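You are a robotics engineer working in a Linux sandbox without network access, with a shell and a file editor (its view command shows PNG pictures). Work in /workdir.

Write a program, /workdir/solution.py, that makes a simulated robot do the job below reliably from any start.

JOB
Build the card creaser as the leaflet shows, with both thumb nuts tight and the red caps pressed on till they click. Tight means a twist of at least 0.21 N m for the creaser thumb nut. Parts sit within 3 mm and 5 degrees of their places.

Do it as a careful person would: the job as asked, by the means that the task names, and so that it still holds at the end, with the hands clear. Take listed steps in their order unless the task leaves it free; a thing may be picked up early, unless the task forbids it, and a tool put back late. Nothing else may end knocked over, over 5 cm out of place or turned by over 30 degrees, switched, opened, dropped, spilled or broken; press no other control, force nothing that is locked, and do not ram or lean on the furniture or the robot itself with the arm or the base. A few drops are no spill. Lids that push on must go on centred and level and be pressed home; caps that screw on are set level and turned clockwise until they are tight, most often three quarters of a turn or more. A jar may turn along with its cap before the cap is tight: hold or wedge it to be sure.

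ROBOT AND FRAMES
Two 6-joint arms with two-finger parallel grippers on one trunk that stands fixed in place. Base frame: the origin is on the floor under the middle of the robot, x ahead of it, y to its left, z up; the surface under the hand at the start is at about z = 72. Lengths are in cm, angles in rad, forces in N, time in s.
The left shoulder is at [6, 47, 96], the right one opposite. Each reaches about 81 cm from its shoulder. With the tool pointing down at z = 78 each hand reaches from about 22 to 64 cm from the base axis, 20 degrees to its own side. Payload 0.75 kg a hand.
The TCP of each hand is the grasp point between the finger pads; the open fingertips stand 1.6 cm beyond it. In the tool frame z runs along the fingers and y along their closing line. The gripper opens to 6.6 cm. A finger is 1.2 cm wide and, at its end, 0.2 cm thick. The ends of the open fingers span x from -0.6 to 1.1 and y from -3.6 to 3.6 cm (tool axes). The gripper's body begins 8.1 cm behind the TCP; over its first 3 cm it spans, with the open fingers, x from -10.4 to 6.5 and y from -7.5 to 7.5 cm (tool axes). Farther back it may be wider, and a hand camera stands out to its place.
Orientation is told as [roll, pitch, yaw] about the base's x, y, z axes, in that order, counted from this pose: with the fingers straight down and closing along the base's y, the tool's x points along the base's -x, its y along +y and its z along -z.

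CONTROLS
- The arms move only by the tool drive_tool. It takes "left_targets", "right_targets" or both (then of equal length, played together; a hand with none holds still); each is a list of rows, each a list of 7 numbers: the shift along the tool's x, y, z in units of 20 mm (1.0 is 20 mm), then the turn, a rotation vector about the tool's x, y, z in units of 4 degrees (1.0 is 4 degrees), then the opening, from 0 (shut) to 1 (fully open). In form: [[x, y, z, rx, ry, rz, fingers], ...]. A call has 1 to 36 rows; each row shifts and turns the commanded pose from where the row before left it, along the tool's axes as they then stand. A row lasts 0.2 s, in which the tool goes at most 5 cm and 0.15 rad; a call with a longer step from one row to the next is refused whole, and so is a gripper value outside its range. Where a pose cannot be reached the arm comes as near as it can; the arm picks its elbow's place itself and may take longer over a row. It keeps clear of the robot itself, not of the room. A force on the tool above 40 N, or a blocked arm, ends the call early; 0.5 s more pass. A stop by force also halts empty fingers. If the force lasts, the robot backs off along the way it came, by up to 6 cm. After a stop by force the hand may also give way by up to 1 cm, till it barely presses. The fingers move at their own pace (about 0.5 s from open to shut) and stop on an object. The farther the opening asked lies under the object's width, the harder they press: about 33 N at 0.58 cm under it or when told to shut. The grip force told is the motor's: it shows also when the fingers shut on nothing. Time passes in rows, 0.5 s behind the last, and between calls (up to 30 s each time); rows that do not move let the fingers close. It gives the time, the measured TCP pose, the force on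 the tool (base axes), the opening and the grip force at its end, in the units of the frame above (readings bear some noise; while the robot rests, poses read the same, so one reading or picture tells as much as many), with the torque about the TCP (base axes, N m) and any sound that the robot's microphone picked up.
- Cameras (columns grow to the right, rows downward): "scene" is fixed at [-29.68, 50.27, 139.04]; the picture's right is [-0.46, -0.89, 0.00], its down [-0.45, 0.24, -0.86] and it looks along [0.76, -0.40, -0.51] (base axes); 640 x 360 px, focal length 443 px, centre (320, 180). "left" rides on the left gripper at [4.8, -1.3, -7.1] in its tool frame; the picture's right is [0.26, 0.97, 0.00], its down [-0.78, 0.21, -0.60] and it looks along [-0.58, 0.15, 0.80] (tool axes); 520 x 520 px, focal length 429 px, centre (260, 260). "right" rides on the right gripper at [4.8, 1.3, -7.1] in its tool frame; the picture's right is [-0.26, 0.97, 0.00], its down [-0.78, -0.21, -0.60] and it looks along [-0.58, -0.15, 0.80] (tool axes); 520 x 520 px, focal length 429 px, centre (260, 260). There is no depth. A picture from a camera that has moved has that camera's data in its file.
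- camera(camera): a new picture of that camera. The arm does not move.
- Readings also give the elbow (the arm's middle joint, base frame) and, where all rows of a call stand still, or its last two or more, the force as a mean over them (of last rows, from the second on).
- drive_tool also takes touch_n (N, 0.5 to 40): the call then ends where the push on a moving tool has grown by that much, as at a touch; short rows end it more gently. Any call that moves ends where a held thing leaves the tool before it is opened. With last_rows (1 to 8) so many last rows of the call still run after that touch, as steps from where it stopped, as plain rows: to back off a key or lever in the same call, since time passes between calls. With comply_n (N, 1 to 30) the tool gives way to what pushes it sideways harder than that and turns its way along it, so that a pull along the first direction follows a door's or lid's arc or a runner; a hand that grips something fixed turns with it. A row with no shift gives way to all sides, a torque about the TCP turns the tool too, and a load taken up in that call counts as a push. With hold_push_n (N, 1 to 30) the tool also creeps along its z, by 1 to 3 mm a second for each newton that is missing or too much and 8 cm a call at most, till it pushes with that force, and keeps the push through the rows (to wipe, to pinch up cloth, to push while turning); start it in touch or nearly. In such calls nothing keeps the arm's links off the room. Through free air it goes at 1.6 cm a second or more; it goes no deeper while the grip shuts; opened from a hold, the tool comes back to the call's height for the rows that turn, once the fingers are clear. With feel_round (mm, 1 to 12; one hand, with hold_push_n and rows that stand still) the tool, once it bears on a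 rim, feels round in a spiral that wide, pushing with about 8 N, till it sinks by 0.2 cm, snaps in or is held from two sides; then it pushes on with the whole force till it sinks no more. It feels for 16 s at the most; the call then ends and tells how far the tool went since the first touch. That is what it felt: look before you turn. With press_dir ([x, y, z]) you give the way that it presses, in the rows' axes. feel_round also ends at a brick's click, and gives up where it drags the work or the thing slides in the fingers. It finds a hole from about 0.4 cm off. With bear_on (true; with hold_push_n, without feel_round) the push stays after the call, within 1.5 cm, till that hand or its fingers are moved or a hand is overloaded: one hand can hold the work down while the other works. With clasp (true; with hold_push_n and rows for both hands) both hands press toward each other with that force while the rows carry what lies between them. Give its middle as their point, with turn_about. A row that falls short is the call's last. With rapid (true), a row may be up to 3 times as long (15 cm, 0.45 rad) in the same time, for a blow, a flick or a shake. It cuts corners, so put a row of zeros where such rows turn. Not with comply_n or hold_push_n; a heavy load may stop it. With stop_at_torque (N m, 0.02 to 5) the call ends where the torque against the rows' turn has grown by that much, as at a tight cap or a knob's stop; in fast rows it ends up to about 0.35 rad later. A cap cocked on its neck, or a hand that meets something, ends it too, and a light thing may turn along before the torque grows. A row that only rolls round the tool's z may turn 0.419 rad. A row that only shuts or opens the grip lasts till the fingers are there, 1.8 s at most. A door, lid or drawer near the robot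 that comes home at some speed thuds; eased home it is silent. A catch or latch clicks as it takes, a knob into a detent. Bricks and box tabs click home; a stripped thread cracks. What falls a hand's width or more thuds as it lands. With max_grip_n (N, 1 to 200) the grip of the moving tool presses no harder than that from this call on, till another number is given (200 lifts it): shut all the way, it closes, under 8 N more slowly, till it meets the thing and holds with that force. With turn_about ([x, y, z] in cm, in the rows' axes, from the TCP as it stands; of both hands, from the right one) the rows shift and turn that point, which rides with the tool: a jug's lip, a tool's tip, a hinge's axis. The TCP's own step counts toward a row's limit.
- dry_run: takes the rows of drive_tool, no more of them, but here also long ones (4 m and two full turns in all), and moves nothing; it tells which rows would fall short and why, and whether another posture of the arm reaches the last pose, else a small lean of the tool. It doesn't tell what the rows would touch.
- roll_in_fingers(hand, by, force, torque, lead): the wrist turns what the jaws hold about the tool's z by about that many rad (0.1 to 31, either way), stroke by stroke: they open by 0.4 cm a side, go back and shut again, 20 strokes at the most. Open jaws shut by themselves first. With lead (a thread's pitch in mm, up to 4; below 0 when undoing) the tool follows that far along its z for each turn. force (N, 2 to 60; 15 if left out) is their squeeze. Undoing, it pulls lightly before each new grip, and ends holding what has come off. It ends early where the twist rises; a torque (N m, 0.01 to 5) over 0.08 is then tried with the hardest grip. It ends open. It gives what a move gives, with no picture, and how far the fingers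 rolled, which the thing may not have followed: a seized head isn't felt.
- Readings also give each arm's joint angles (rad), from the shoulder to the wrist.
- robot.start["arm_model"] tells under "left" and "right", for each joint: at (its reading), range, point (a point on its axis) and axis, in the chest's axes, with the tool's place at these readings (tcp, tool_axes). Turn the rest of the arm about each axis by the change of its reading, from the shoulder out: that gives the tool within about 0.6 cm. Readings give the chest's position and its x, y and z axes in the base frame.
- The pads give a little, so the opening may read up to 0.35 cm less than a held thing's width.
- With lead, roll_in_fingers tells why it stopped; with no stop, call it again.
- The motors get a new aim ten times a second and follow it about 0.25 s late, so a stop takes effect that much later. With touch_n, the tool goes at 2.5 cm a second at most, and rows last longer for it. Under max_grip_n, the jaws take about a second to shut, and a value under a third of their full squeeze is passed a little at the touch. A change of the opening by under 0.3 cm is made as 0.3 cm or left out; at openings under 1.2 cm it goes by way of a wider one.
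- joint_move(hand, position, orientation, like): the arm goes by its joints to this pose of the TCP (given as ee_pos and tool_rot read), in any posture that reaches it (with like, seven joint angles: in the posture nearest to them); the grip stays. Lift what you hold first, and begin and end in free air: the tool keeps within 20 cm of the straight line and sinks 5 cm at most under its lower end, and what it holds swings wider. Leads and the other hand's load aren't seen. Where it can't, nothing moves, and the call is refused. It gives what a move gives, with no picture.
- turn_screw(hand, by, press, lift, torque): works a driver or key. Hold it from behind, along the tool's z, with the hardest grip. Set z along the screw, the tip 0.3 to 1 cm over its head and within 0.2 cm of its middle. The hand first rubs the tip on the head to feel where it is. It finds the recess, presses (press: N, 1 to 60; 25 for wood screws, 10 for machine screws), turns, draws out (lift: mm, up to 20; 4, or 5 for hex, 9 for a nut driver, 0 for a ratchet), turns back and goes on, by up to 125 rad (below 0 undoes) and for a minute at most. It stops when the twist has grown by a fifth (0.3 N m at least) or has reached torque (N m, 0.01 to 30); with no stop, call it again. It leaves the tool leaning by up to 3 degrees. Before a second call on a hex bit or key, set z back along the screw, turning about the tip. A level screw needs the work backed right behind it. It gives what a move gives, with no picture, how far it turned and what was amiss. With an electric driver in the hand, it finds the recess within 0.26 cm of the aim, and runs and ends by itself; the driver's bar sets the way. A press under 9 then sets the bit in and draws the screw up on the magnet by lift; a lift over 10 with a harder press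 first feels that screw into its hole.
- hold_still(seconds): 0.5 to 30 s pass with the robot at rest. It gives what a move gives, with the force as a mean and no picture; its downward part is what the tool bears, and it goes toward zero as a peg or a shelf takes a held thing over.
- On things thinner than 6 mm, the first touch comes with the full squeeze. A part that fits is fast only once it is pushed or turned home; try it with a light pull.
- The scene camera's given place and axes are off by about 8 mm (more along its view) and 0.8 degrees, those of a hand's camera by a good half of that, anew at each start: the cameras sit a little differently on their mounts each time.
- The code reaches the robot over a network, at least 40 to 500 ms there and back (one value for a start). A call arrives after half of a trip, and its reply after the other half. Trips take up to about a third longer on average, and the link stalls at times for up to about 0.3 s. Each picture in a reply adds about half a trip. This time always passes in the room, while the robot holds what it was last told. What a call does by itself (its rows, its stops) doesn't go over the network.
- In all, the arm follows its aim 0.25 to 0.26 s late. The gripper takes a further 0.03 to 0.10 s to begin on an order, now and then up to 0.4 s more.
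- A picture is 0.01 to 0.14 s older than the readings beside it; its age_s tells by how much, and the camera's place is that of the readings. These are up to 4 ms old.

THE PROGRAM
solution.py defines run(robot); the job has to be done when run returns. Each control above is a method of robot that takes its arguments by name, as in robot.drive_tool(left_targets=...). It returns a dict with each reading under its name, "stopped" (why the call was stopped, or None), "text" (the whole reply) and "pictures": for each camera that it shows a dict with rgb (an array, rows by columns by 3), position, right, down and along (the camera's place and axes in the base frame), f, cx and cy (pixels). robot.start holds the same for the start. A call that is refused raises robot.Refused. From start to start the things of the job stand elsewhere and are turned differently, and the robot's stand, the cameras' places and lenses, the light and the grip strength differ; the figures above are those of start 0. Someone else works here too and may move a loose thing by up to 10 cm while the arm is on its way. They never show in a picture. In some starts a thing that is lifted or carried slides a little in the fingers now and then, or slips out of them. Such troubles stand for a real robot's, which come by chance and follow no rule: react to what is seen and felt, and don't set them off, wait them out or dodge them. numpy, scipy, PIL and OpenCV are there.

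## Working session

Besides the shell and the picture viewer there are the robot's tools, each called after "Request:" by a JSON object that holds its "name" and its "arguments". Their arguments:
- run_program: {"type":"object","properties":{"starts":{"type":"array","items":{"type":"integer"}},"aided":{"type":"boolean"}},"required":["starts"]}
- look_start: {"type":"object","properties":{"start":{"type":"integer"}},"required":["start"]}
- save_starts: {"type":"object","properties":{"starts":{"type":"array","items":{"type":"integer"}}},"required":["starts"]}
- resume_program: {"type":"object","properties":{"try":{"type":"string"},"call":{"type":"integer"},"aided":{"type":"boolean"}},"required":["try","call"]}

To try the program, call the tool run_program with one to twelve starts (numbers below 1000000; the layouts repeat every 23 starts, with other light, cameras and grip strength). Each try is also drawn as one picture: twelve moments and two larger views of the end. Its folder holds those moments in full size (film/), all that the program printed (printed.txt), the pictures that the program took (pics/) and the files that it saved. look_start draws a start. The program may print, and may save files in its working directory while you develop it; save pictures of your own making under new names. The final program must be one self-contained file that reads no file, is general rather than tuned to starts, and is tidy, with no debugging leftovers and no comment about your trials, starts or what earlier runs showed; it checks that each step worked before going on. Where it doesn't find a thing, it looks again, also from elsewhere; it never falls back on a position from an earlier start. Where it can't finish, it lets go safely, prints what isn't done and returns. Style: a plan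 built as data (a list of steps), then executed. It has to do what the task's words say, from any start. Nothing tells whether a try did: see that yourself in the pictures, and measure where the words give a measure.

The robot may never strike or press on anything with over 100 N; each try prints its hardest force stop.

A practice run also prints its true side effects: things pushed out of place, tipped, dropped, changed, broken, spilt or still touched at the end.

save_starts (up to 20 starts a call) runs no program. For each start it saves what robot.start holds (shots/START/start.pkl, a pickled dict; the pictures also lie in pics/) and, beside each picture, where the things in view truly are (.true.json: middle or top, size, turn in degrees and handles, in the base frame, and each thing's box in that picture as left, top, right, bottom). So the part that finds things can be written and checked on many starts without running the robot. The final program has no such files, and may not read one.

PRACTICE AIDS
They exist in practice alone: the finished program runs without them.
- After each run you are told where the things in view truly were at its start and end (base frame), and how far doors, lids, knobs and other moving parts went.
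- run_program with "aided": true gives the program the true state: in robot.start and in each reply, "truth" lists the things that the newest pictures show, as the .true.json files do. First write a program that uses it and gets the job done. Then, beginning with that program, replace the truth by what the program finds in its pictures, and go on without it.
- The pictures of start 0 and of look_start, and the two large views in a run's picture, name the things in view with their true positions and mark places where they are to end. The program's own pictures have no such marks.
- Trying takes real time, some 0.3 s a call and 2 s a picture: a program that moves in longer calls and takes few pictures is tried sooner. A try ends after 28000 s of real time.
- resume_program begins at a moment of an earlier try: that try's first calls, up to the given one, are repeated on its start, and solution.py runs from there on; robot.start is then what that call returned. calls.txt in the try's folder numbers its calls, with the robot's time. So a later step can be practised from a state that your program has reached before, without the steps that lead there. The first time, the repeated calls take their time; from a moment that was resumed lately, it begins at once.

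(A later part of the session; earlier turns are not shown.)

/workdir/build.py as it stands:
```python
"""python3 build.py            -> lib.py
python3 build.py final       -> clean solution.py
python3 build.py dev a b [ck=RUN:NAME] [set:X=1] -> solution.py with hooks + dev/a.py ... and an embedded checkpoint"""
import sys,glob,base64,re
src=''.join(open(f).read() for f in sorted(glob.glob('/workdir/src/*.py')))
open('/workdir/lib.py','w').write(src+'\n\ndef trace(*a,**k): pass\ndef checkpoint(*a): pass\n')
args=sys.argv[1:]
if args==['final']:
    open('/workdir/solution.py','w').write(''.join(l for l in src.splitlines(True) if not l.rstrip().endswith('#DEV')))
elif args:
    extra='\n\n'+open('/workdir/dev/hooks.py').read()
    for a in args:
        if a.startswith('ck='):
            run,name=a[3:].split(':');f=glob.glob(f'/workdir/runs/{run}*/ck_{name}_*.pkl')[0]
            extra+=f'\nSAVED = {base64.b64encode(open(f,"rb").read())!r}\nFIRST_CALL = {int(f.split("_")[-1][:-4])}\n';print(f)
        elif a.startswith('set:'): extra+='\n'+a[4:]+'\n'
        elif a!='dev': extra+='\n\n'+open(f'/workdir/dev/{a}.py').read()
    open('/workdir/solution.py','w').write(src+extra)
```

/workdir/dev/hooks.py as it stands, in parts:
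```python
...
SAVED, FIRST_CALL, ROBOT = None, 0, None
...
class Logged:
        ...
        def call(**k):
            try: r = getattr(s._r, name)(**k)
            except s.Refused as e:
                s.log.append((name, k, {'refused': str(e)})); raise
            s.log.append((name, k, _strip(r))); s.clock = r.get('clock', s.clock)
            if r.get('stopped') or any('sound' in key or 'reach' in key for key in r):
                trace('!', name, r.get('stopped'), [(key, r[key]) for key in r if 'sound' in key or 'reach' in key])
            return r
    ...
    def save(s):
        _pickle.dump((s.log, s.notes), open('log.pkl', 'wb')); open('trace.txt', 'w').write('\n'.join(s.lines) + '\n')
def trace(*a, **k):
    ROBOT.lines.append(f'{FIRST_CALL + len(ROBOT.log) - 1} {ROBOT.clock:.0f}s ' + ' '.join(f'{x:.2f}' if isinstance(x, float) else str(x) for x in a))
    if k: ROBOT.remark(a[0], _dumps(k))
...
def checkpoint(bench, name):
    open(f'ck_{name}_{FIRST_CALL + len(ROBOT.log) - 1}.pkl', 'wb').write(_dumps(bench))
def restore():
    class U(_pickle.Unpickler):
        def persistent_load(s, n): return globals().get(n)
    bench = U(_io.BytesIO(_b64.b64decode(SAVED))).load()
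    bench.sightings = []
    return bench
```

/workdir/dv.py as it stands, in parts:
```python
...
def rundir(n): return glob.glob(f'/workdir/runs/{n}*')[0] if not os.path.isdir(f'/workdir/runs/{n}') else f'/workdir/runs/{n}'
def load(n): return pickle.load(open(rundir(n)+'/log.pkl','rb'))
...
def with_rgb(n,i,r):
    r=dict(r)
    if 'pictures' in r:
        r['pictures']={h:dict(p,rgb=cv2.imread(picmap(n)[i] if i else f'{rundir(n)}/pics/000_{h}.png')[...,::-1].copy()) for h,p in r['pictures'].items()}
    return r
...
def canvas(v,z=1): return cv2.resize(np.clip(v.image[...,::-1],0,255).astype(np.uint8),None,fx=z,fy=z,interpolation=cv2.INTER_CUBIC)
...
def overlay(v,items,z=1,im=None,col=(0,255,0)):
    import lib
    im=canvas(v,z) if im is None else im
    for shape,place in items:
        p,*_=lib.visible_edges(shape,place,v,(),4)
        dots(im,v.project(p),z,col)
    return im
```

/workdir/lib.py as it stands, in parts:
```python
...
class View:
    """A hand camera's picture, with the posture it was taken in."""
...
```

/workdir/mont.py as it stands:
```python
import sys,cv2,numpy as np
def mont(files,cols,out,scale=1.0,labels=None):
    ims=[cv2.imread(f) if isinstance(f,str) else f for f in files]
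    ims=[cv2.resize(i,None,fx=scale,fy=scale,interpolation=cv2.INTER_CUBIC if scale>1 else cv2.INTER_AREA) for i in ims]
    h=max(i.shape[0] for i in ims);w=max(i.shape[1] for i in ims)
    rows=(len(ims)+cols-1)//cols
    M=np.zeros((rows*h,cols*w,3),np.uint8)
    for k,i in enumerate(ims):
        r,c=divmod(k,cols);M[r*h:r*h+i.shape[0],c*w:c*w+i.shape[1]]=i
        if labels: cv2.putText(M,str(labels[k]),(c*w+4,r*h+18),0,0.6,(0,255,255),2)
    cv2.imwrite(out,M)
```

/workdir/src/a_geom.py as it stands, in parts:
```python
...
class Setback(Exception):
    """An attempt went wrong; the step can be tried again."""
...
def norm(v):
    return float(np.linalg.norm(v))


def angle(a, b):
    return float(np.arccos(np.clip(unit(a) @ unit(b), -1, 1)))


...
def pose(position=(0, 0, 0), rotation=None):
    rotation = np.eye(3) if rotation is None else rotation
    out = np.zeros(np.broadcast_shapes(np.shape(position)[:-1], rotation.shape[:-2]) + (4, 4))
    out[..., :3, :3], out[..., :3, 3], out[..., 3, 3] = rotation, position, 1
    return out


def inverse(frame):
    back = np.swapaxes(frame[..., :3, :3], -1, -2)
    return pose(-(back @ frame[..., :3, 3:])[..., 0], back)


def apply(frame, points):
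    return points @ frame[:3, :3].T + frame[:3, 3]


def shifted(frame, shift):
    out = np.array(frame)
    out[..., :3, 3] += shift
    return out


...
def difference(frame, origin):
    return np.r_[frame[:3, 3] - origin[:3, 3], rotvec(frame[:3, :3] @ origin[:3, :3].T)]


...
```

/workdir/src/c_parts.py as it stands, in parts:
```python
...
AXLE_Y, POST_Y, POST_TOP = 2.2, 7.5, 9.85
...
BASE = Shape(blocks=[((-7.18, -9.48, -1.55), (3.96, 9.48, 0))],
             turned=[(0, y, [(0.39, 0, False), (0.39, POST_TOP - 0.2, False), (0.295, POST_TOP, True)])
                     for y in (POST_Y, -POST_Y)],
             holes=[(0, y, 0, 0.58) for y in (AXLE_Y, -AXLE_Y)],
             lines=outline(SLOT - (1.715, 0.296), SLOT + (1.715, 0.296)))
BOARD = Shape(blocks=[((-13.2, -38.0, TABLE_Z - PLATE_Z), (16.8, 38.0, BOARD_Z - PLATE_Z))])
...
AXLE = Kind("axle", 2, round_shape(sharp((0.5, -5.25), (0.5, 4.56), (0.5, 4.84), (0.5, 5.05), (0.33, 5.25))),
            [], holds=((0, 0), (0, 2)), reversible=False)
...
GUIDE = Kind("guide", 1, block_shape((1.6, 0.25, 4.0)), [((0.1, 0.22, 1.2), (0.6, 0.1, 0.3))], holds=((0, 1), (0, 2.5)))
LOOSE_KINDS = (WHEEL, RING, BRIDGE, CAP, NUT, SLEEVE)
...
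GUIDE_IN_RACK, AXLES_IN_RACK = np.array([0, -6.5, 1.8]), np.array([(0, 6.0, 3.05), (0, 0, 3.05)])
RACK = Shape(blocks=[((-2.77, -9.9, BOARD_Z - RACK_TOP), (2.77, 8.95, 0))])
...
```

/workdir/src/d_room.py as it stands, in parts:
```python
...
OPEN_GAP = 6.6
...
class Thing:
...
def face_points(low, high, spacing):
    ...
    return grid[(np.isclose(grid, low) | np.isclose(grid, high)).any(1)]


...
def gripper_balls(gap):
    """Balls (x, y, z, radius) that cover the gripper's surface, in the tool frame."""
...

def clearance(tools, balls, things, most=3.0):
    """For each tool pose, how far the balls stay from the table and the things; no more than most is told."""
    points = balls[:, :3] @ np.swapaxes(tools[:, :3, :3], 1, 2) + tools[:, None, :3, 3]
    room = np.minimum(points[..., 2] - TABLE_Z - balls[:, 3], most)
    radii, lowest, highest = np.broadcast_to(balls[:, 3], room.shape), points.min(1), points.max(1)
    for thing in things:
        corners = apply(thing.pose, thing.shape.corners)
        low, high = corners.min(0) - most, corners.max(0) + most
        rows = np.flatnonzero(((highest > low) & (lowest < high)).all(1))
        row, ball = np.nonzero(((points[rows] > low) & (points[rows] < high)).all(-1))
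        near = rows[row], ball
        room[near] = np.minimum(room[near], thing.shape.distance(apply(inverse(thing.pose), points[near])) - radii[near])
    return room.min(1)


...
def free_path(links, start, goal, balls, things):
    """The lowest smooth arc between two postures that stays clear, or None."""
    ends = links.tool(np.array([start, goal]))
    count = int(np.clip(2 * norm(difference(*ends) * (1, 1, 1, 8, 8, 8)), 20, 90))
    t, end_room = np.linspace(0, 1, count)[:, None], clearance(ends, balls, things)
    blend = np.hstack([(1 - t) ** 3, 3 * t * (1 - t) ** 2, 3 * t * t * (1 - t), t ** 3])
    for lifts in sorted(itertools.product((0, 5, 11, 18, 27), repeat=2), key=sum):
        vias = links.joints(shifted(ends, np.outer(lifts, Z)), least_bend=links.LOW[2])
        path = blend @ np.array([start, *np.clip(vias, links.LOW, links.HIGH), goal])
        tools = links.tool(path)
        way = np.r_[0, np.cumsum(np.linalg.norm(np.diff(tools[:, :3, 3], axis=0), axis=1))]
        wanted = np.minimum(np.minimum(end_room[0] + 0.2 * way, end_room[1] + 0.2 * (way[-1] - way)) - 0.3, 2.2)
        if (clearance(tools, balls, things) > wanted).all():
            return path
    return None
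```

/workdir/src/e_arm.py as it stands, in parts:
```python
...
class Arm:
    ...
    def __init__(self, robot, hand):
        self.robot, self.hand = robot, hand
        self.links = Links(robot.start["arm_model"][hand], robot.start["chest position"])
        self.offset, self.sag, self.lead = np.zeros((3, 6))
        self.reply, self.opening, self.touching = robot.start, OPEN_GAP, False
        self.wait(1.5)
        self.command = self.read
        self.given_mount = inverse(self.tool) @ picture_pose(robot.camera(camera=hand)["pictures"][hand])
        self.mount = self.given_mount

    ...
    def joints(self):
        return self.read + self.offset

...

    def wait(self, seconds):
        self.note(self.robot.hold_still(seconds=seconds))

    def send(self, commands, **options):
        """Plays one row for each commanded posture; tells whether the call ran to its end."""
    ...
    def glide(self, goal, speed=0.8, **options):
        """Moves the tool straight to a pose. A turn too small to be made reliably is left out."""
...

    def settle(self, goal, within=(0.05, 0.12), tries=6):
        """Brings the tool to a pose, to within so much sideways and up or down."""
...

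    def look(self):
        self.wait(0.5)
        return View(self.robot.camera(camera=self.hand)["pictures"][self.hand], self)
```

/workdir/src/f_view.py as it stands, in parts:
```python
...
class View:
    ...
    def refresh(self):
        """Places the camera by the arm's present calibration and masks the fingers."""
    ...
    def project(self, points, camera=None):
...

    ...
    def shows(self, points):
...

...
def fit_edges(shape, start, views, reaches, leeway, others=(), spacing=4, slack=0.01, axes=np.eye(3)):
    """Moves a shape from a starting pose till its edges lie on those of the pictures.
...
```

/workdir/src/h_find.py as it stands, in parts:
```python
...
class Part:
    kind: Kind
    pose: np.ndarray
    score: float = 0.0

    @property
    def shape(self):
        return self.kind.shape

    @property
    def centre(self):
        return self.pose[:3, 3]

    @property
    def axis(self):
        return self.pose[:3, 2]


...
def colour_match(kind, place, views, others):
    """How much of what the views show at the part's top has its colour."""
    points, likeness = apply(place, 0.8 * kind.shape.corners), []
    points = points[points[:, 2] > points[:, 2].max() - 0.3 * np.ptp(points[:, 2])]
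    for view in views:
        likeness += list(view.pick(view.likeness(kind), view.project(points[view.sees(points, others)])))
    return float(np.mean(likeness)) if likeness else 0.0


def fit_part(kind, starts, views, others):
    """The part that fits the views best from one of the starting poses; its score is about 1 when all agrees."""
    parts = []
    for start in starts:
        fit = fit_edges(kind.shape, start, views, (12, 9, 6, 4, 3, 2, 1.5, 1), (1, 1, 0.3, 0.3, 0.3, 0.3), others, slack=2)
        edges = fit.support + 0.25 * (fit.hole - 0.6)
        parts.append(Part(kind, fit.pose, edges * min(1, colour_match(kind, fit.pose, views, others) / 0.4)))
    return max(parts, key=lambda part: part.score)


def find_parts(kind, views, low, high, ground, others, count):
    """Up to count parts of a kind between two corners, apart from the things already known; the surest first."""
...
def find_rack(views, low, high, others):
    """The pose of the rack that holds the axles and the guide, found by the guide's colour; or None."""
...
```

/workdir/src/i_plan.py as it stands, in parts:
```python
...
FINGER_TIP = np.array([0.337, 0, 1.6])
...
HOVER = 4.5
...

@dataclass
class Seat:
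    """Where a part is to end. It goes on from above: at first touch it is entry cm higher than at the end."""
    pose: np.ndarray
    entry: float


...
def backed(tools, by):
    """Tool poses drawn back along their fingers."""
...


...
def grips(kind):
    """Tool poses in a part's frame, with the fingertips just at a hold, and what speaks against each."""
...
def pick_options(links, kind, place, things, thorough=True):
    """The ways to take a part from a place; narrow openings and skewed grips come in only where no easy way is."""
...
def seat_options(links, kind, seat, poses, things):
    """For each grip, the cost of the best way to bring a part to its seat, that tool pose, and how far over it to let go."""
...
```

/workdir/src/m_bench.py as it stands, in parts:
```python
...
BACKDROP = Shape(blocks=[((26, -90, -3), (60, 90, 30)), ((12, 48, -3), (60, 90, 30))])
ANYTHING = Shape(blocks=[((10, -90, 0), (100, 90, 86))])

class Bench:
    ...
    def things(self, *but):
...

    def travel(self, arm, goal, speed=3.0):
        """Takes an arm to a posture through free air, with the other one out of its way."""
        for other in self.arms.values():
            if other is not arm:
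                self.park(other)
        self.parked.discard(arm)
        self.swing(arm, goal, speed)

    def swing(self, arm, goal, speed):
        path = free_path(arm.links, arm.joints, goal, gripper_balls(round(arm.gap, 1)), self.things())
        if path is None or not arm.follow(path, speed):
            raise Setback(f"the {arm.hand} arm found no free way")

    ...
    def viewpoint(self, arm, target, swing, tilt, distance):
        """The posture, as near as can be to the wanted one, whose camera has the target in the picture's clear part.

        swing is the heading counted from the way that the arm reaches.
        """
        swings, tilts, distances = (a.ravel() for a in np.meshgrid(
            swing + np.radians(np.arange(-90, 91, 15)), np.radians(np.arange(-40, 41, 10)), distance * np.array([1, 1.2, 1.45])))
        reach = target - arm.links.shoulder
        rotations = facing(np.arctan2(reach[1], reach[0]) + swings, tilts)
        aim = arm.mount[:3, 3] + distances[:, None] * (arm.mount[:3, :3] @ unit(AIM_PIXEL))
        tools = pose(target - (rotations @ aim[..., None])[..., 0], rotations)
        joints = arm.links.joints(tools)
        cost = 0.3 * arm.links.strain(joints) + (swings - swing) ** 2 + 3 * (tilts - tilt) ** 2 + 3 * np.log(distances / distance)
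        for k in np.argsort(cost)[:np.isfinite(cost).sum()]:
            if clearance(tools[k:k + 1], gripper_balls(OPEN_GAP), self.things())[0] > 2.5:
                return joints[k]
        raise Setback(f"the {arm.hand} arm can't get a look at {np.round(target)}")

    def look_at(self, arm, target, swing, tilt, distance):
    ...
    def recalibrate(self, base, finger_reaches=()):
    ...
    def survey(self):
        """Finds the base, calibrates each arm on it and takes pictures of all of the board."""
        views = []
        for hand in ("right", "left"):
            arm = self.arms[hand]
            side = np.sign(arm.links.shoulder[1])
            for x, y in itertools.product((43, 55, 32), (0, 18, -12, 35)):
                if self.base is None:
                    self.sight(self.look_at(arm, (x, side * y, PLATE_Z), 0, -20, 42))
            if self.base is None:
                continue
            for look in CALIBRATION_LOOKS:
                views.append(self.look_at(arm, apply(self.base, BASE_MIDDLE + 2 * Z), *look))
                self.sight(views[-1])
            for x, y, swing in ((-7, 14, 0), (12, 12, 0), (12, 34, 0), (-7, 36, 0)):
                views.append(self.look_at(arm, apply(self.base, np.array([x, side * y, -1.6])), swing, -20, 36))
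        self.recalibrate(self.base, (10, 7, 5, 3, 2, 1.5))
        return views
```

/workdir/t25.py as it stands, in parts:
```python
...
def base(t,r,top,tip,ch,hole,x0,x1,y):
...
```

```bash
cd /workdir; python3 - <<'E'
p='/workdir/src/m_bench.py';s=open(p).read()
s=s.replace('''        path = free_path(arm.links, arm.joints, goal, gripper_balls(round(arm.gap, 1)), self.things())
''','''        path = free_path(arm.links, arm.joints, goal, arm.balls, self.things(arm.held))
''')
s=s.replace('''            if clearance(tools[k:k + 1], gripper_balls(OPEN_GAP), self.things())[0] > 2.5:''','''            if clearance(tools[k:k + 1], arm.balls, self.things(arm.held))[0] > 2.5:''')
s=s.replace('''        self.recalibrate(self.base, (10, 7, 5, 3, 2, 1.5))
        return views
''','''        self.recalibrate(self.base, (10, 7, 5, 3, 2, 1.5))
        plate = apply(self.base, face_points((-6, -8, 0), (2, 8, 0), 1))
        for view in views:
            view.refresh()
        for arm in self.arms.values():
            arm.grey = np.median(np.vstack([view.pick(view.image, view.project(plate))[view.shows(plate)]
                                            for view in views if view.arm is arm]), 0)
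        return views

    def take_stock(self, views):
        low, high = self.base[:2, 3] + WORK_AREA
        self.fixed = [Thing(BOARD, self.base), Thing(BASE, self.base)]
        rack = find_rack(views, low, high, self.fixed)
        self.fixed += [Thing(RACK, rack), Thing(BACKDROP, self.base)]
        self.parts = [Part(AXLE, rack @ pose(place)) for place in AXLES_IN_RACK] + [Part(GUIDE, rack @ pose(GUIDE_IN_RACK))]
        for kind in LOOSE_KINDS:
            self.parts += find_parts(kind, views, low, high, self.ground, self.things(), kind.count)
''')
s=s.replace('''    def travel(self''','''    @property
    def ground(self):
        return self.fixed[:2]

    def travel(self''')
s=s.replace("ANYTHING = ","WORK_AREA = np.array([(-17, -47), (23, 47)])\nANYTHING = ")
open(p,'w').write(s)
p='/workdir/src/e_arm.py';s=open(p).read()
s=s.replace('''        self.wait(1.5)
''','''        self.held, self.in_hand = None, None
        self.wait(1.5)
''')
s=s.replace('''    def wait(self''','''    @property
    def balls(self):
        """Balls round the gripper and what it holds."""
        balls = gripper_balls(round(max(self.gap, self.opening), 1))
        return balls if self.held is None else np.vstack([balls, part_balls(self.held.kind, self.in_hand)])

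    def wait(self''')
s=s.replace('''    def look(self):''','''    def set_fingers(self, opening):
        self.opening = opening
        self.send(np.tile(self.command, (2, 1)))

    def look(self):''')
open(p,'w').write(s)
p='/workdir/src/d_room.py';s=open(p).read()
s=s.replace('''def clearance(''','''def part_balls(kind, in_hand):
    """Points on the outside of a held part, as balls in the tool frame."""
    points = face_points(-kind.shape.half, kind.shape.half, 0.8)
    if kind.shape.turned:
        points[:, :2] *= np.minimum(kind.width / 2 / np.maximum(np.linalg.norm(points[:, :2], axis=1, keepdims=True), 1e-6), 1)
    return np.c_[apply(in_hand, points), np.zeros(len(points))]


def clearance(''')
open(p,'w').write(s)
p='/workdir/src/h_find.py';s=open(p).read()
s=s.replace('''    score: float = 0.0

    @property
    def shape''','''    score: float = 0.0
    fitted: bool = False

    @property
    def shape''')
s=s.replace('''def fit_part(kind, starts, views, others):''','''def fit_part(kind, starts, views, others, slack=2):''')
s=s.replace("(1, 1, 0.3, 0.3, 0.3, 0.3), others, slack=2)\n        edges","(1, 1, 0.3, 0.3, 0.3, 0.3), others, slack=slack)\n        edges")
s=s.replace('''    points, likeness = apply(place, 0.8 * kind.shape.corners), []
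''','''    if not kind.tones:
        return 1.0
    points, likeness = apply(place, 0.8 * kind.shape.corners), []
''')
open(p,'w').write(s)
p='/workdir/src/i_plan.py';s=open(p).read()
s=s.replace('''@dataclass
class Seat:
    """Where a part is to end. It goes on from above: at first touch it is entry cm higher than at the end."""
    pose: np.ndarray
    entry: float
''','''@dataclass
class Seat:
    """Where a part is to end. It goes on from above: at first touch it is entry cm higher than at the end."""
    pose: np.ndarray
    entry: float
''')
open(p,'w').write(s)
E
cat > src/n_handle.py <<'E'


# ---------------------------------------------------------------- taking and fitting parts

FINE = (6, 4, 3, 2, 1.5, 1, 1)


class Handler(Bench):
    """Takes parts up and puts them down."""

    def choose(self, kind, seat, parts):
        """The easiest way to take one of the parts so that it can go to the seat: cost, arm, part and pick."""
        options = []
        for arm in self.arms.values():
            onward = seat_options(arm.links, kind, seat, backed(grips(kind)[0], -0.6), self.things(*parts))[0]
            for part in parts:
                options += [(pick.cost + onward[pick.grip], arm, part, pick)
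                            for pick in pick_options(arm.links, kind, part.pose, self.things(part))]
        return min(options, key=lambda option: option[0], default=(np.inf, None, None, None))

    def examine(self, part, views, slack):
        found = fit_part(part.kind, [part.pose], views, self.things(part), slack)
        trace("examine", part.kind.name, found.score, difference(found.pose, part.pose), pose=found.pose, start=part.pose)  #DEV
        part.pose, part.score = found.pose, found.score

    def take(self, arm, part, pick):
        """Comes down on a part, looking as it goes; grips it and lifts it."""
        reach, planned = part.centre - arm.links.shoulder, part.pose
        heading = np.arctan2(pick.tool[1, 1], pick.tool[0, 1]) - np.pi / 2 - np.arctan2(reach[1], reach[0])
        arm.opening = pick.gap
        views = [self.look_at(arm, part.centre, np.degrees(np.angle(np.exp(1j * heading))), 0, 21)]
        self.examine(part, views, 0.01)
        hold = apply(inverse(planned), apply(pick.tool, FINGER_TIP))

        def aim():
            return shifted(pick.tool, apply(part.pose, hold) - apply(planned, hold))

        self.travel(arm, arm.links.joints(backed(aim(), HOVER)), 2.0)
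        views.append(arm.look())
        self.examine(part, views, (3, 0.01))
        arm.glide(backed(aim(), 0.8), 0.8)
        arm.glide(aim(), 0.4)
        arm.settle(aim(), (0.1, 0.12), 3)
        trace("at pick", difference(arm.tool, aim()), arm.force)  #DEV
        arm.held, arm.in_hand = part, inverse(arm.tool) @ part.pose
        arm.set_fingers(0)
        trace("gripped", arm.gap, arm.reply[arm.hand + "_finger_force"], difference(arm.tool, aim()))  #DEV
        arm.glide(shifted(arm.tool, 4 * Z), 0.6)
        self.measure_held(arm, arm.look(), (0.3, 0.1, 0.3, 0.04, 0.15, 0.04))

    def measure_held(self, arm, view, leeway):
        start = view.tool @ arm.in_hand
        fit = fit_edges(arm.held.shape, start, [view], (14, 10, 8) + FINE, leeway, axes=view.tool[:3, :3])
        trace("held", arm.gap, fit.support, fit.count, difference(inverse(view.tool) @ fit.pose, arm.in_hand), pose=fit.pose, start=start)  #DEV
        arm.in_hand = inverse(view.tool) @ fit.pose

    def seat_tool(self, arm, seat):
        cost, tools, drop = seat_options(arm.links, arm.held.kind, seat, inverse(arm.in_hand)[None], self.things(arm.held))
        trace("seat", cost[0], drop[0], np.degrees(angle(tools[0][:3, 2], -Z)))  #DEV
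        if not np.isfinite(cost[0]):
            raise Setback(f"the {arm.held.kind.name} can't go in as it is held")
        return tools[0], drop[0]
E
cat > dev/x1.py <<'E'
def run(robot):
    robot = Logged(robot)
    try:
        b = Handler(robot)
        b.take_stock(b.survey())
        trace('stock', [(p.kind.name[0], round(p.score, 1)) for p in b.parts])
        checkpoint(b, 'stock')
        arm = b.arms['left']
        for tilt in (30,):
            try: b.look_at(arm, apply(b.base, np.array([25, 50, 8])), 0, tilt, 36)
            except Setback as e: trace(e)
        seat = Seat(b.base @ pose((0, AXLE_Y, 3.75)), 1.5)
        cost, arm, part, pick = b.choose(AXLE, seat, [p for p in b.parts if p.kind is AXLE])
        trace('pick', cost, arm.hand, pick.gap, np.degrees(angle(pick.tool[:3, 2], -Z)))
        b.take(arm, part, pick)
        tool, drop = b.seat_tool(arm, seat)
        b.travel(arm, arm.links.joints(shifted(tool, 4 * Z)), 2)
        view = arm.look()
        b.measure_held(arm, view, (0.1, 0.1, 0.1, 0.04, 0.04, 0.04))
        fit = fit_edges(BASE, b.base, [view], FINE, (0.15, 0.15, 0.1, 0.003, 0.003, 0.003), [Thing(AXLE.shape, view.tool @ arm.in_hand)])
        trace('base', fit.support, fit.count, difference(fit.pose, b.base), pose=fit.pose)
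        checkpoint(b, 'hover')
    except Exception:
        _tb.print_exc()
    finally:
        robot.save()
E
python3 build.py dev x1
```

```text
(no output)
```

Request:
{"name": "run_program", "arguments": {"starts": [3,7,22], "aided": true}}

```text
start 3: the program ran to its end; ended at 202 s after 88 calls; force stops 0; side effects: none; picture: runs/018_start3/film.png
truly, at the start (base frame, cm): steel axle middle [56.0, -16.5, 79.0], turned -90.0 degrees; steel axle middle [56.0, -22.5, 79.0], turned -90.0 degrees; creasing wheel middle [34.1, 39.3, 73.9], turned -83.0 degrees; spacer ring middle [35.1, 12.1, 73.9], turned 146.0 degrees; creasing wheel middle [61.5, 16.9, 73.9], turned -157.0 degrees; spacer ring middle [49.2, 39.6, 73.9], turned 1.0 degrees; creasing wheel middle [62.1, 32.2, 73.9], turned 31.0 degrees; spacer ring middle [36.1, 26.7, 73.9], turned -57.0 degrees; creasing wheel middle [42.1, 37.4, 73.9], turned -172.0 degrees; spacer ring middle [39.0, 19.7, 73.9], turned -151.0 degrees; creasing wheel middle [47.4, 26.5, 73.9], turned -113.0 degrees; spacer ring middle [32.7, 3.5, 73.9], turned 55.0 degrees; post sleeve middle [43.0, -13.1, 76.8], turned 21.0 degrees; post sleeve middle [61.3, -10.4, 76.8], turned 97.0 degrees; bridge plate middle [61.4, 4.4, 73.7], turned 13.0 degrees; feed guide middle [56.0, -29.0, 77.8], turned -90.0 degrees
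truly, at the end (base frame, cm): steel axle middle [56.0, -16.5, 79.0], turned -90.0 degrees; steel axle middle [56.0, -22.5, 79.0], turned -90.0 degrees; creasing wheel middle [34.1, 39.3, 73.9], turned -83.0 degrees; creasing wheel middle [61.5, 16.9, 73.9], turned -157.0 degrees; spacer ring middle [49.2, 39.6, 73.9], turned 1.0 degrees; creasing wheel middle [62.1, 32.2, 73.9], turned 31.0 degrees; spacer ring middle [36.1, 26.7, 73.9], turned -57.0 degrees; creasing wheel middle [42.1, 37.4, 73.9], turned -172.0 degrees; spacer ring middle [39.0, 19.7, 73.9], turned -151.0 degrees; creasing wheel middle [47.4, 26.5, 73.9], turned -113.0 degrees; post sleeve middle [43.0, -13.1, 76.8], turned 21.0 degrees; post sleeve middle [61.3, -10.4, 76.8], turned 97.0 degrees; bridge plate middle [61.4, 4.4, 73.7], turned 13.0 degrees; feed guide middle [56.0, -29.0, 77.8], turned -90.0 degrees; creaser thumb nut middle [57.1, -3.3, 74.0], turned -177.0 degrees; creaser thumb nut middle [62.1, -37.1, 73.1], turned -11.0 degrees
Traceback (most recent call last):
  File "solution.py", line 1338, in run
    b.take(arm, part, pick)
    ~~~~~~^^^^^^^^^^^^^^^^^
  File "solution.py", line 1249, in take
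    self.travel(arm, arm.links.joints(backed(aim(), HOVER)), 2.0)
    ~~~~~~~~~~~^^^^^^^^^^^^^^^^^^^^^^^^^^^^^^^^^^^^^^^^^^^^^^^^^^
  File "solution.py", line 1126, in travel
    self.swing(arm, goal, speed)
    ~~~~~~~~~~^^^^^^^^^^^^^^^^^^
  File "solution.py", line 1131, in swing
    raise Setback(f"the {arm.hand} arm found no free way")
<run_path>.Setback: the right arm found no free way

start 7: the program ran to its end; ended at 205 s after 101 calls; force stops 0; side effects: cr axle1 is still touched; picture: runs/018_start7/film.png
truly, at the start (base frame, cm): steel axle middle [51.0, -21.5, 79.0], turned -90.0 degrees; steel axle middle [51.0, -27.5, 79.0], turned -90.0 degrees; creasing wheel middle [48.4, 25.3, 73.9], turned 92.0 degrees; spacer ring middle [54.4, 23.3, 73.9], turned 107.0 degrees; creasing wheel middle [34.0, 26.1, 73.9], turned 93.0 degrees; spacer ring middle [26.7, 17.2, 73.4], turned 80.0 degrees; creasing wheel middle [41.9, 12.1, 73.9], turned -10.0 degrees; spacer ring middle [29.3, 1.3, 73.9], turned 39.0 degrees; creasing wheel middle [41.5, 30.0, 73.9], turned -90.0 degrees; spacer ring middle [56.4, -9.5, 73.9], turned -64.0 degrees; creasing wheel middle [41.5, 21.5, 73.9], turned -90.0 degrees; spacer ring middle [55.3, 17.9, 73.9], turned 155.0 degrees; post sleeve middle [28.9, -9.4, 76.8], turned -30.0 degrees; post sleeve middle [28.0, -26.1, 76.8], turned -166.0 degrees; bridge plate middle [55.9, 1.1, 73.7], turned 140.0 degrees; feed guide middle [51.0, -34.0, 77.8], turned -90.0 degrees
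truly, at the end (base frame, cm): steel axle middle [50.9, -21.5, 79.0], turned -90.0 degrees; steel axle middle [40.9, -1.1, 83.1], turned -76.0 degrees; creasing wheel middle [48.4, 25.3, 73.9], turned 92.0 degrees; spacer ring middle [54.4, 23.3, 73.9], turned 107.0 degrees; spacer ring middle [26.7, 17.2, 73.4], turned 80.0 degrees; creasing wheel middle [41.9, 12.1, 73.9], turned -10.0 degrees; spacer ring middle [29.3, 1.3, 73.9], turned 39.0 degrees; creasing wheel middle [41.5, 30.0, 73.9], turned -90.0 degrees; spacer ring middle [56.4, -9.5, 73.9], turned -64.0 degrees; spacer ring middle [55.3, 17.9, 73.9], turned 155.0 degrees; post sleeve middle [28.9, -9.4, 76.8], turned -30.0 degrees; post sleeve middle [28.0, -26.1, 76.8], turned -166.0 degrees; bridge plate middle [55.9, 1.1, 73.7], turned 140.0 degrees; feed guide middle [50.9, -34.0, 77.8], turned -90.0 degrees; creaser thumb nut middle [35.6, -35.8, 74.0], turned 98.0 degrees; creaser thumb nut middle [48.9, -15.5, 74.0], turned 95.0 degrees

start 22: the program ran to its end; ended at 215 s after 101 calls; force stops 0; side effects: cr axle1 is still touched; picture: runs/018_start22/film.png
truly, at the start (base frame, cm): steel axle middle [51.0, -16.5, 79.0], turned -90.0 degrees; steel axle middle [51.0, -22.5, 79.0], turned -90.0 degrees; creasing wheel middle [29.7, 36.8, 73.9], turned 139.0 degrees; spacer ring middle [43.1, 40.8, 73.4], turned 16.0 degrees; creasing wheel middle [28.5, 26.4, 73.9], turned 165.0 degrees; spacer ring middle [56.2, 31.8, 73.9], turned -44.0 degrees; creasing wheel middle [58.1, 9.1, 73.7], turned -157.0 degrees; spacer ring middle [41.3, 28.4, 73.9], turned -122.0 degrees; creasing wheel middle [47.7, 27.4, 73.9], turned -91.0 degrees; spacer ring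 middle [55.7, 19.8, 73.9], turned 102.0 degrees; creasing wheel middle [28.5, 12.5, 73.9], turned 94.0 degrees; spacer ring middle [26.6, 4.5, 73.4], turned -129.0 degrees; post sleeve middle [44.8, -17.6, 76.8], turned -106.0 degrees; post sleeve middle [56.9, -4.3, 76.8], turned 19.0 degrees; bridge plate middle [51.5, 1.0, 73.7], turned -90.0 degrees; feed guide middle [51.0, -29.0, 77.8], turned -90.0 degrees
truly, at the end (base frame, cm): steel axle middle [50.9, -16.6, 79.0], turned -90.0 degrees; steel axle middle [40.7, 4.1, 83.1], turned -60.0 degrees; creasing wheel middle [29.7, 36.8, 73.9], turned 139.0 degrees; spacer ring middle [56.2, 31.8, 73.9], turned -44.0 degrees; creasing wheel middle [58.1, 9.1, 73.7], turned -157.0 degrees; spacer ring middle [41.3, 28.4, 73.9], turned -122.0 degrees; spacer ring middle [55.7, 19.8, 73.9], turned 102.0 degrees; creasing wheel middle [28.5, 12.5, 73.9], turned 94.0 degrees; spacer ring middle [26.6, 4.5, 73.4], turned -129.0 degrees; post sleeve middle [44.8, -17.6, 76.8], turned -106.0 degrees; post sleeve middle [56.9, -4.3, 76.8], turned 19.0 degrees; bridge plate middle [51.5, 1.0, 73.7], turned -90.0 degrees; feed guide middle [50.8, -29.1, 77.8], turned -90.0 degrees; creaser thumb nut middle [28.8, -23.3, 74.0], turned 164.0 degrees; creaser thumb nut middle [30.0, -34.0, 74.0], turned -92.0 degrees; axle cap middle [42.9, -23.6, 74.1], turned 113.0 degrees
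```

```bash
cd /workdir; for s in 3 7 22; do cat runs/018_start$s/trace.txt; ls runs/018_start$s/*.pkl; done; cat > tv.py <<'E'
"""offline viewing of traced fits: python3 tv.py RUN call[:zoom] ..."""
from lib import *
import lib,io,sys
from dv import *
def loads(b):
    class U(pickle.Unpickler):
        def persistent_load(s,n): return getattr(lib,n,None)
    return U(io.BytesIO(b)).load()
def bench_of(run,name='*'):
    return loads(open(sorted(glob.glob(rundir(run)+f'/ck_{name}_*.pkl'))[0],'rb').read())
def first_call(run):
    return int(open(rundir(run)+'/calls.txt').read().split('\n')[-2].split()[0])-len(load(run)[0])+1
def view_at(run,i,b):
    L,_=load(run)
    while L[i][0]!='camera': i-=1
    h=L[i][1]['camera'];j=i
    while h+'_finger_gap' not in L[j][2]: j-=1
    b.arms[h].gap=L[j][2][h+'_finger_gap']
    v=View(with_rgb(run,i,L[i][2])['pictures'][h],b.arms[h]);v.truth=L[i][2].get('truth');return v
def notes(run): return [(i,t,loads(k)) for i,t,k in [n for n in load(run)[1] if len(n)==3 and isinstance(n[2],bytes)]]
if __name__=='__main__':
    run=sys.argv[1];b=bench_of(run);N=notes(run);ims=[];off=first_call(run);lab=[]
    for a in sys.argv[2:]:
        i=int(a.split(':')[0])-off;v=view_at(run,i,b);im=canvas(v);z=float(a.split(':')[1]) if ':' in a else 1
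        items=[(k['shape'],k['pose']) for j,t,k in N if j==i and 'shape' in k]
        im=overlay(v,items,z)
        if z>1:
            c=(v.project(items[0][1][:3,3]) if items else v.centre)*z;c=np.clip(c,260,520*z-260).astype(int);im=im[c[1]-260:c[1]+260,c[0]-260:c[0]+260]
        ims.append(im);lab.append(a)
    mont(ims,min(3,len(ims)),'v/a.png',1,lab)
E
python3 - <<'E'
import glob
from mont import mont
fs=[]
for s in (3,7,22):
    g=sorted(glob.glob(f'/workdir/runs/018_start{s}/pics/*.png'));print([x.split('/')[-1] for x in g[-6:]])
    fs+=g[-5:] if s==7 else g[-2:] if s==3 else g[-5:-4]
mont(fs,4,'/workdir/v/a.png',0.9)
E
```

```text
81 176s stock [('a', 0.0), ('a', 0.0), ('g', 0.0), ('w', np.float64(0.9)), ('w', np.float64(0.9)), ('w', np.float64(0.9)), ('w', np.float64(0.8)), ('w', np.float64(0.8)), ('r', np.float64(1.0)), ('r', np.float64(1.0)), ('r', np.float64(1.0)), ('r', np.float64(1.0)), ('r', np.float64(1.0)), ('b', np.float64(1.1)), ('c', np.float64(1.0)), ('c', np.float64(0.9)), ('n', np.float64(1.0)), ('n', np.float64(0.9)), ('s', np.float64(0.9)), ('s', np.float64(0.9))]
84 190s pick 0.65 right 2.80 29.86
88 202s examine axle 0.86 [ 0.12 -0.07 -0.01 -0.   -0.01  0.  ]
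runs/018_start3/ck_stock_81.pkl
runs/018_start3/log.pkl
81 157s stock [('a', 0.0), ('a', 0.0), ('g', 0.0), ('w', np.float64(0.9)), ('w', np.float64(0.9)), ('w', np.float64(0.9)), ('w', np.float64(0.9)), ('w', np.float64(0.9)), ('r', np.float64(1.0)), ('r', np.float64(0.9)), ('r', np.float64(0.9)), ('r', np.float64(0.9)), ('r', np.float64(0.7)), ('b', np.float64(1.0)), ('c', np.float64(1.0)), ('c', np.float64(0.9)), ('n', np.float64(0.9)), ('n', np.float64(0.8)), ('s', np.float64(0.9)), ('s', np.float64(0.9))]
84 170s pick 0.07 right 2.80 10.30
88 178s examine axle 0.73 [ 0.25 -0.07 -0.06  0.01 -0.02  0.  ]
91 183s examine axle 0.76 [-0.04 -0.08  0.   -0.01  0.02 -0.  ]
93 188s at pick [ 0.01  0.04  0.02 -0.    0.    0.  ] [-3.5 -2.9  1.5]
94 189s gripped 0.90 24.20 [0.11 0.11 0.02 0.   0.   0.  ]
97 194s held 0.90 0.81 238 [ 0.09  0.01 -0.08 -0.    0.01  0.  ]
97 194s seat 0.03 0.00 10.60
101 204s held 0.90 0.83 237 [-0.01 -0.    0.01 -0.   -0.    0.  ]
101 204s base 0.91 166 [ 0.21  0.03 -0.07 -0.   -0.    0.  ]
runs/018_start7/ck_hover_101.pkl
runs/018_start7/ck_stock_81.pkl
runs/018_start7/log.pkl
81 165s stock [('a', 0.0), ('a', 0.0), ('g', 0.0), ('w', np.float64(0.9)), ('w', np.float64(0.9)), ('w', np.float64(0.8)), ('w', np.float64(0.8)), ('w', np.float64(0.8)), ('r', np.float64(1.0)), ('r', np.float64(1.0)), ('r', np.float64(1.0)), ('r', np.float64(0.9)), ('r', np.float64(0.7)), ('b', np.float64(1.1)), ('c', np.float64(1.0)), ('c', np.float64(1.0)), ('n', np.float64(0.9)), ('n', np.float64(0.9)), ('s', np.float64(1.0)), ('s', np.float64(0.9))]
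84 177s pick 0.26 right 2.80 19.96
88 187s examine axle 0.79 [ 0.39  0.03 -0.09  0.02 -0.06  0.  ]
91 192s examine axle 0.74 [-0.16 -0.07 -0.08 -0.02  0.06  0.  ]
93 197s at pick [ 0.05 -0.    0.07  0.   -0.    0.  ] [-3.5 -2.   1.7]
94 198s gripped 0.89 32.90 [ 0.06  0.08  0.09  0.01 -0.    0.  ]
97 203s held 0.89 0.83 242 [ 0.08 -0.05 -0.07 -0.01  0.02  0.  ]
97 203s seat 0.15 0.00 21.15
101 214s held 0.89 0.83 240 [ 0.03  0.   -0.02  0.   -0.01 -0.  ]
101 214s base 0.94 238 [ 0.04 -0.02 -0.08 -0.   -0.    0.  ]
runs/018_start22/ck_hover_101.pkl
runs/018_start22/ck_stock_81.pkl
runs/018_start22/log.pkl
['094_left.png', '098_left.png', '101_left.png', '105_left.png', '109_left.png', '114_right.png']
['103_left.png', '107_left.png', '112_right.png', '115_right.png', '122_right.png', '127_right.png']
['103_left.png', '107_left.png', '112_right.png', '115_right.png', '122_right.png', '127_right.png']
```

View /workdir/v/a.png

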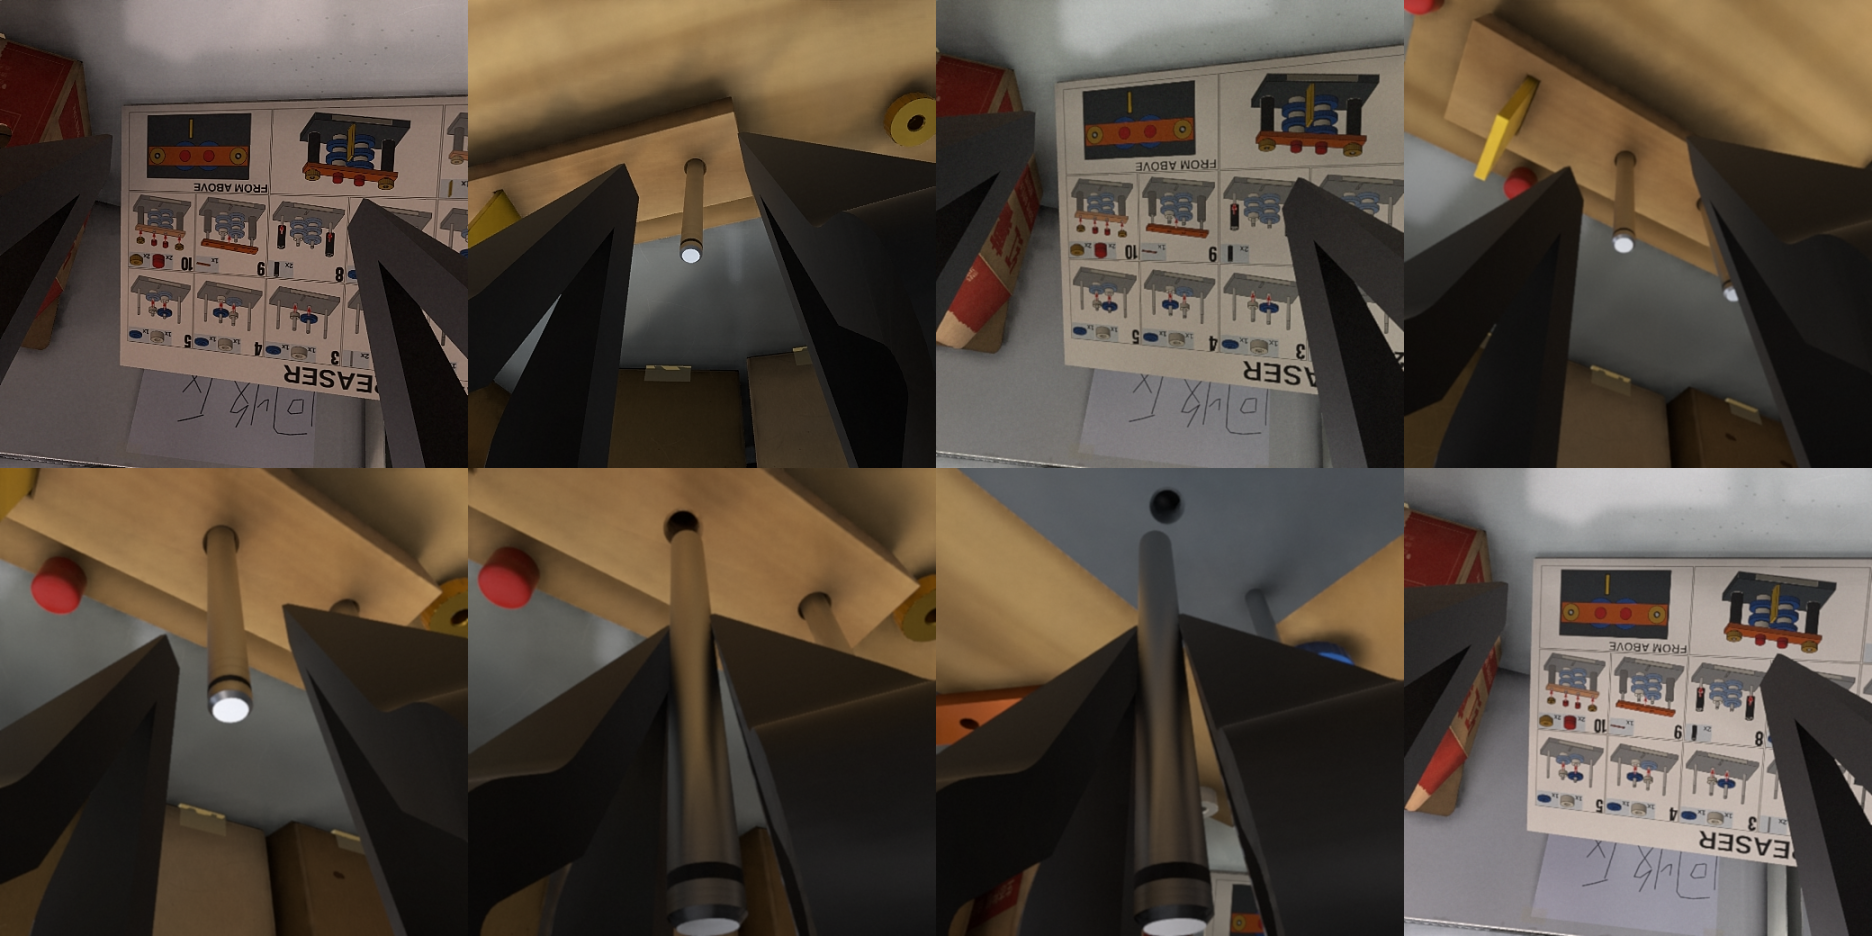

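```bash
cd /workdir; python3 - <<'E'
p='/workdir/src/d_room.py';s=open(p).read()
s=s.replace('''    for lifts in sorted(itertools.product((0, 5, 11, 18, 27), repeat=2), key=sum):
        vias = links.joints(shifted(ends, np.outer(lifts, Z)), least_bend=links.LOW[2])
''','''    detours = [[0 * Z] + [by * way for by in (5, 11, 18, 27) for way in (Z, -end[:3, 2])] for end in ends]
    for lifts in sorted(itertools.product(*detours), key=lambda lifts: norm(lifts[0]) + norm(lifts[1])):
        vias = links.joints(shifted(ends, np.array(lifts)), least_bend=links.LOW[2])
''')
open(p,'w').write(s)
p='/workdir/src/n_handle.py';s=open(p).read()
s=s.replace("pose=found.pose, start=part.pose)","shape=part.shape, pose=found.pose, start=part.pose)").replace("pose=fit.pose, start=start)","shape=arm.held.shape, pose=fit.pose, start=start)")
open(p,'w').write(s)
E
cat > dev/x2.py <<'E'
def truth(arm, name='axle'):
    r = ROBOT.camera(camera='scene')
    return [(np.array(t['centre']), t.get('tilt')) for t in r.get('truth', []) if name in t['name']]
def run(robot):
    robot = Logged(robot)
    try:
        b = restore(); arm = b.arms['right']
        view = arm.look()
        fit = fit_edges(BASE, b.base, [view], FINE, (0.15, 0.15, 0.05, 0.003, 0.003, 0.003), [Thing(AXLE.shape, view.tool @ arm.in_hand)])
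        seat = Seat(fit.pose @ pose((0, AXLE_Y, 3.75)), 1.5)
        tool, drop = b.seat_tool(arm, seat)
        for off in ((0, 0), (0.1, 0), (-0.1, 0), (0, 0.1), (0, -0.1), (0.2, 0), (-0.2, 0), (0, 0.2), (0, -0.2)):
            t = shifted(tool, (*off, 0))
            arm.touching = False
            arm.glide(shifted(t, 1.9 * Z), 0.6); arm.settle(shifted(t, 1.8 * Z))
            above = difference(arm.tool, t)[:3]
            arm.touching = True
            arm.glide(shifted(t, 0.7 * Z), 0.25)
            trace('push', off, above, difference(arm.tool, t), arm.force)
            arm.glide(shifted(arm.tool, (1.9 - arm.tool[2, 3] + t[2, 3]) * Z), 0.5)
        t = shifted(tool, (0.2, 0.2, 0))
        arm.touching = False
        arm.glide(shifted(t, 1.9 * Z), 0.6); arm.settle(shifted(t, 1.7 * Z))
        arm.touching = True
        t0 = robot.clock
        arm.send(np.tile(arm.command, (2, 1)), hold_push_n=10, feel_round=5, press_dir=list(-arm.tool[2, :3]))
        trace('feel', robot.clock - t0, difference(arm.tool, tool), arm.force, arm.reply['text'])
        b.measure_held(arm, arm.look(), (0.1, 0.1, 0.1, 0.04, 0.04, 0.04))
        arm.wait(1); trace('after', difference(arm.tool, tool), arm.force)
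        arm.set_fingers(2.5); trace('open', difference(arm.tool, tool), arm.force)
        arm.held = None; arm.touching = False
        arm.glide(backed(arm.tool, 7)); trace('back', difference(arm.tool, backed(tool, 7)))
        v = arm.look()
        fit = fit_edges(AXLE.shape, seat.pose, [v], (12, 9) + FINE, (0.15, 0.15, 0.3, 0.05, 0.05, 0.003), b.ground)
        trace('axle', fit.support, difference(fit.pose, seat.pose), truth(arm), shape=AXLE.shape, pose=fit.pose)
    except Exception:
        _tb.print_exc()
    finally:
        robot.save()
E
python3 build.py dev x2 ck=018_start7:hover
```

```text
/workdir/runs/018_start7/ck_hover_101.pkl
```

Request:
{"name": "resume_program", "arguments": {"try": "018_start7", "call": 101, "aided": true}}

```text
start 7: the program ran to its end; ended at 363 s after 85 calls; force stops 0; side effects: none; picture: runs/019_start7/film.png
truly, at the start (base frame, cm): steel axle middle [51.0, -21.5, 79.0], turned -90.0 degrees; steel axle middle [51.0, -27.5, 79.0], turned -90.0 degrees; creasing wheel middle [48.4, 25.3, 73.9], turned 92.0 degrees; spacer ring middle [54.4, 23.3, 73.9], turned 107.0 degrees; creasing wheel middle [34.0, 26.1, 73.9], turned 93.0 degrees; spacer ring middle [26.7, 17.2, 73.4], turned 80.0 degrees; creasing wheel middle [41.9, 12.1, 73.9], turned -10.0 degrees; spacer ring middle [29.3, 1.3, 73.9], turned 39.0 degrees; creasing wheel middle [41.5, 30.0, 73.9], turned -90.0 degrees; spacer ring middle [56.4, -9.5, 73.9], turned -64.0 degrees; creasing wheel middle [41.5, 21.5, 73.9], turned -90.0 degrees; spacer ring middle [55.3, 17.9, 73.9], turned 155.0 degrees; post sleeve middle [28.9, -9.4, 76.8], turned -30.0 degrees; post sleeve middle [28.0, -26.1, 76.8], turned -166.0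 degrees; bridge plate middle [55.9, 1.1, 73.7], turned 140.0 degrees; feed guide middle [51.0, -34.0, 77.8], turned -90.0 degrees
truly, at the end (base frame, cm): steel axle middle [50.9, -21.5, 79.0], turned -90.0 degrees; steel axle middle [40.5, -0.8, 78.9], turned -81.0 degrees; creasing wheel middle [48.4, 25.3, 73.9], turned 92.0 degrees; spacer ring middle [54.4, 23.3, 73.9], turned 107.0 degrees; creasing wheel middle [34.0, 26.1, 73.9], turned 93.0 degrees; spacer ring middle [26.7, 17.2, 73.4], turned 80.0 degrees; creasing wheel middle [41.9, 12.1, 73.9], turned -10.0 degrees; spacer ring middle [29.3, 1.3, 73.9], turned 39.0 degrees; creasing wheel middle [41.5, 30.0, 73.9], turned -90.0 degrees; spacer ring middle [56.4, -9.5, 73.9], turned -64.0 degrees; creasing wheel middle [41.5, 21.5, 73.9], turned -90.0 degrees; spacer ring middle [55.3, 17.9, 73.9], turned 155.0 degrees; post sleeve middle [28.9, -9.4, 76.8], turned -30.0 degrees; post sleeve middle [28.0, -26.1, 76.8], turned -166.0 degrees; bridge plate middle [55.9, 1.1, 73.7], turned 140.0 degrees; feed guide middle [50.9, -34.0, 77.8], turned -90.0 degrees
```

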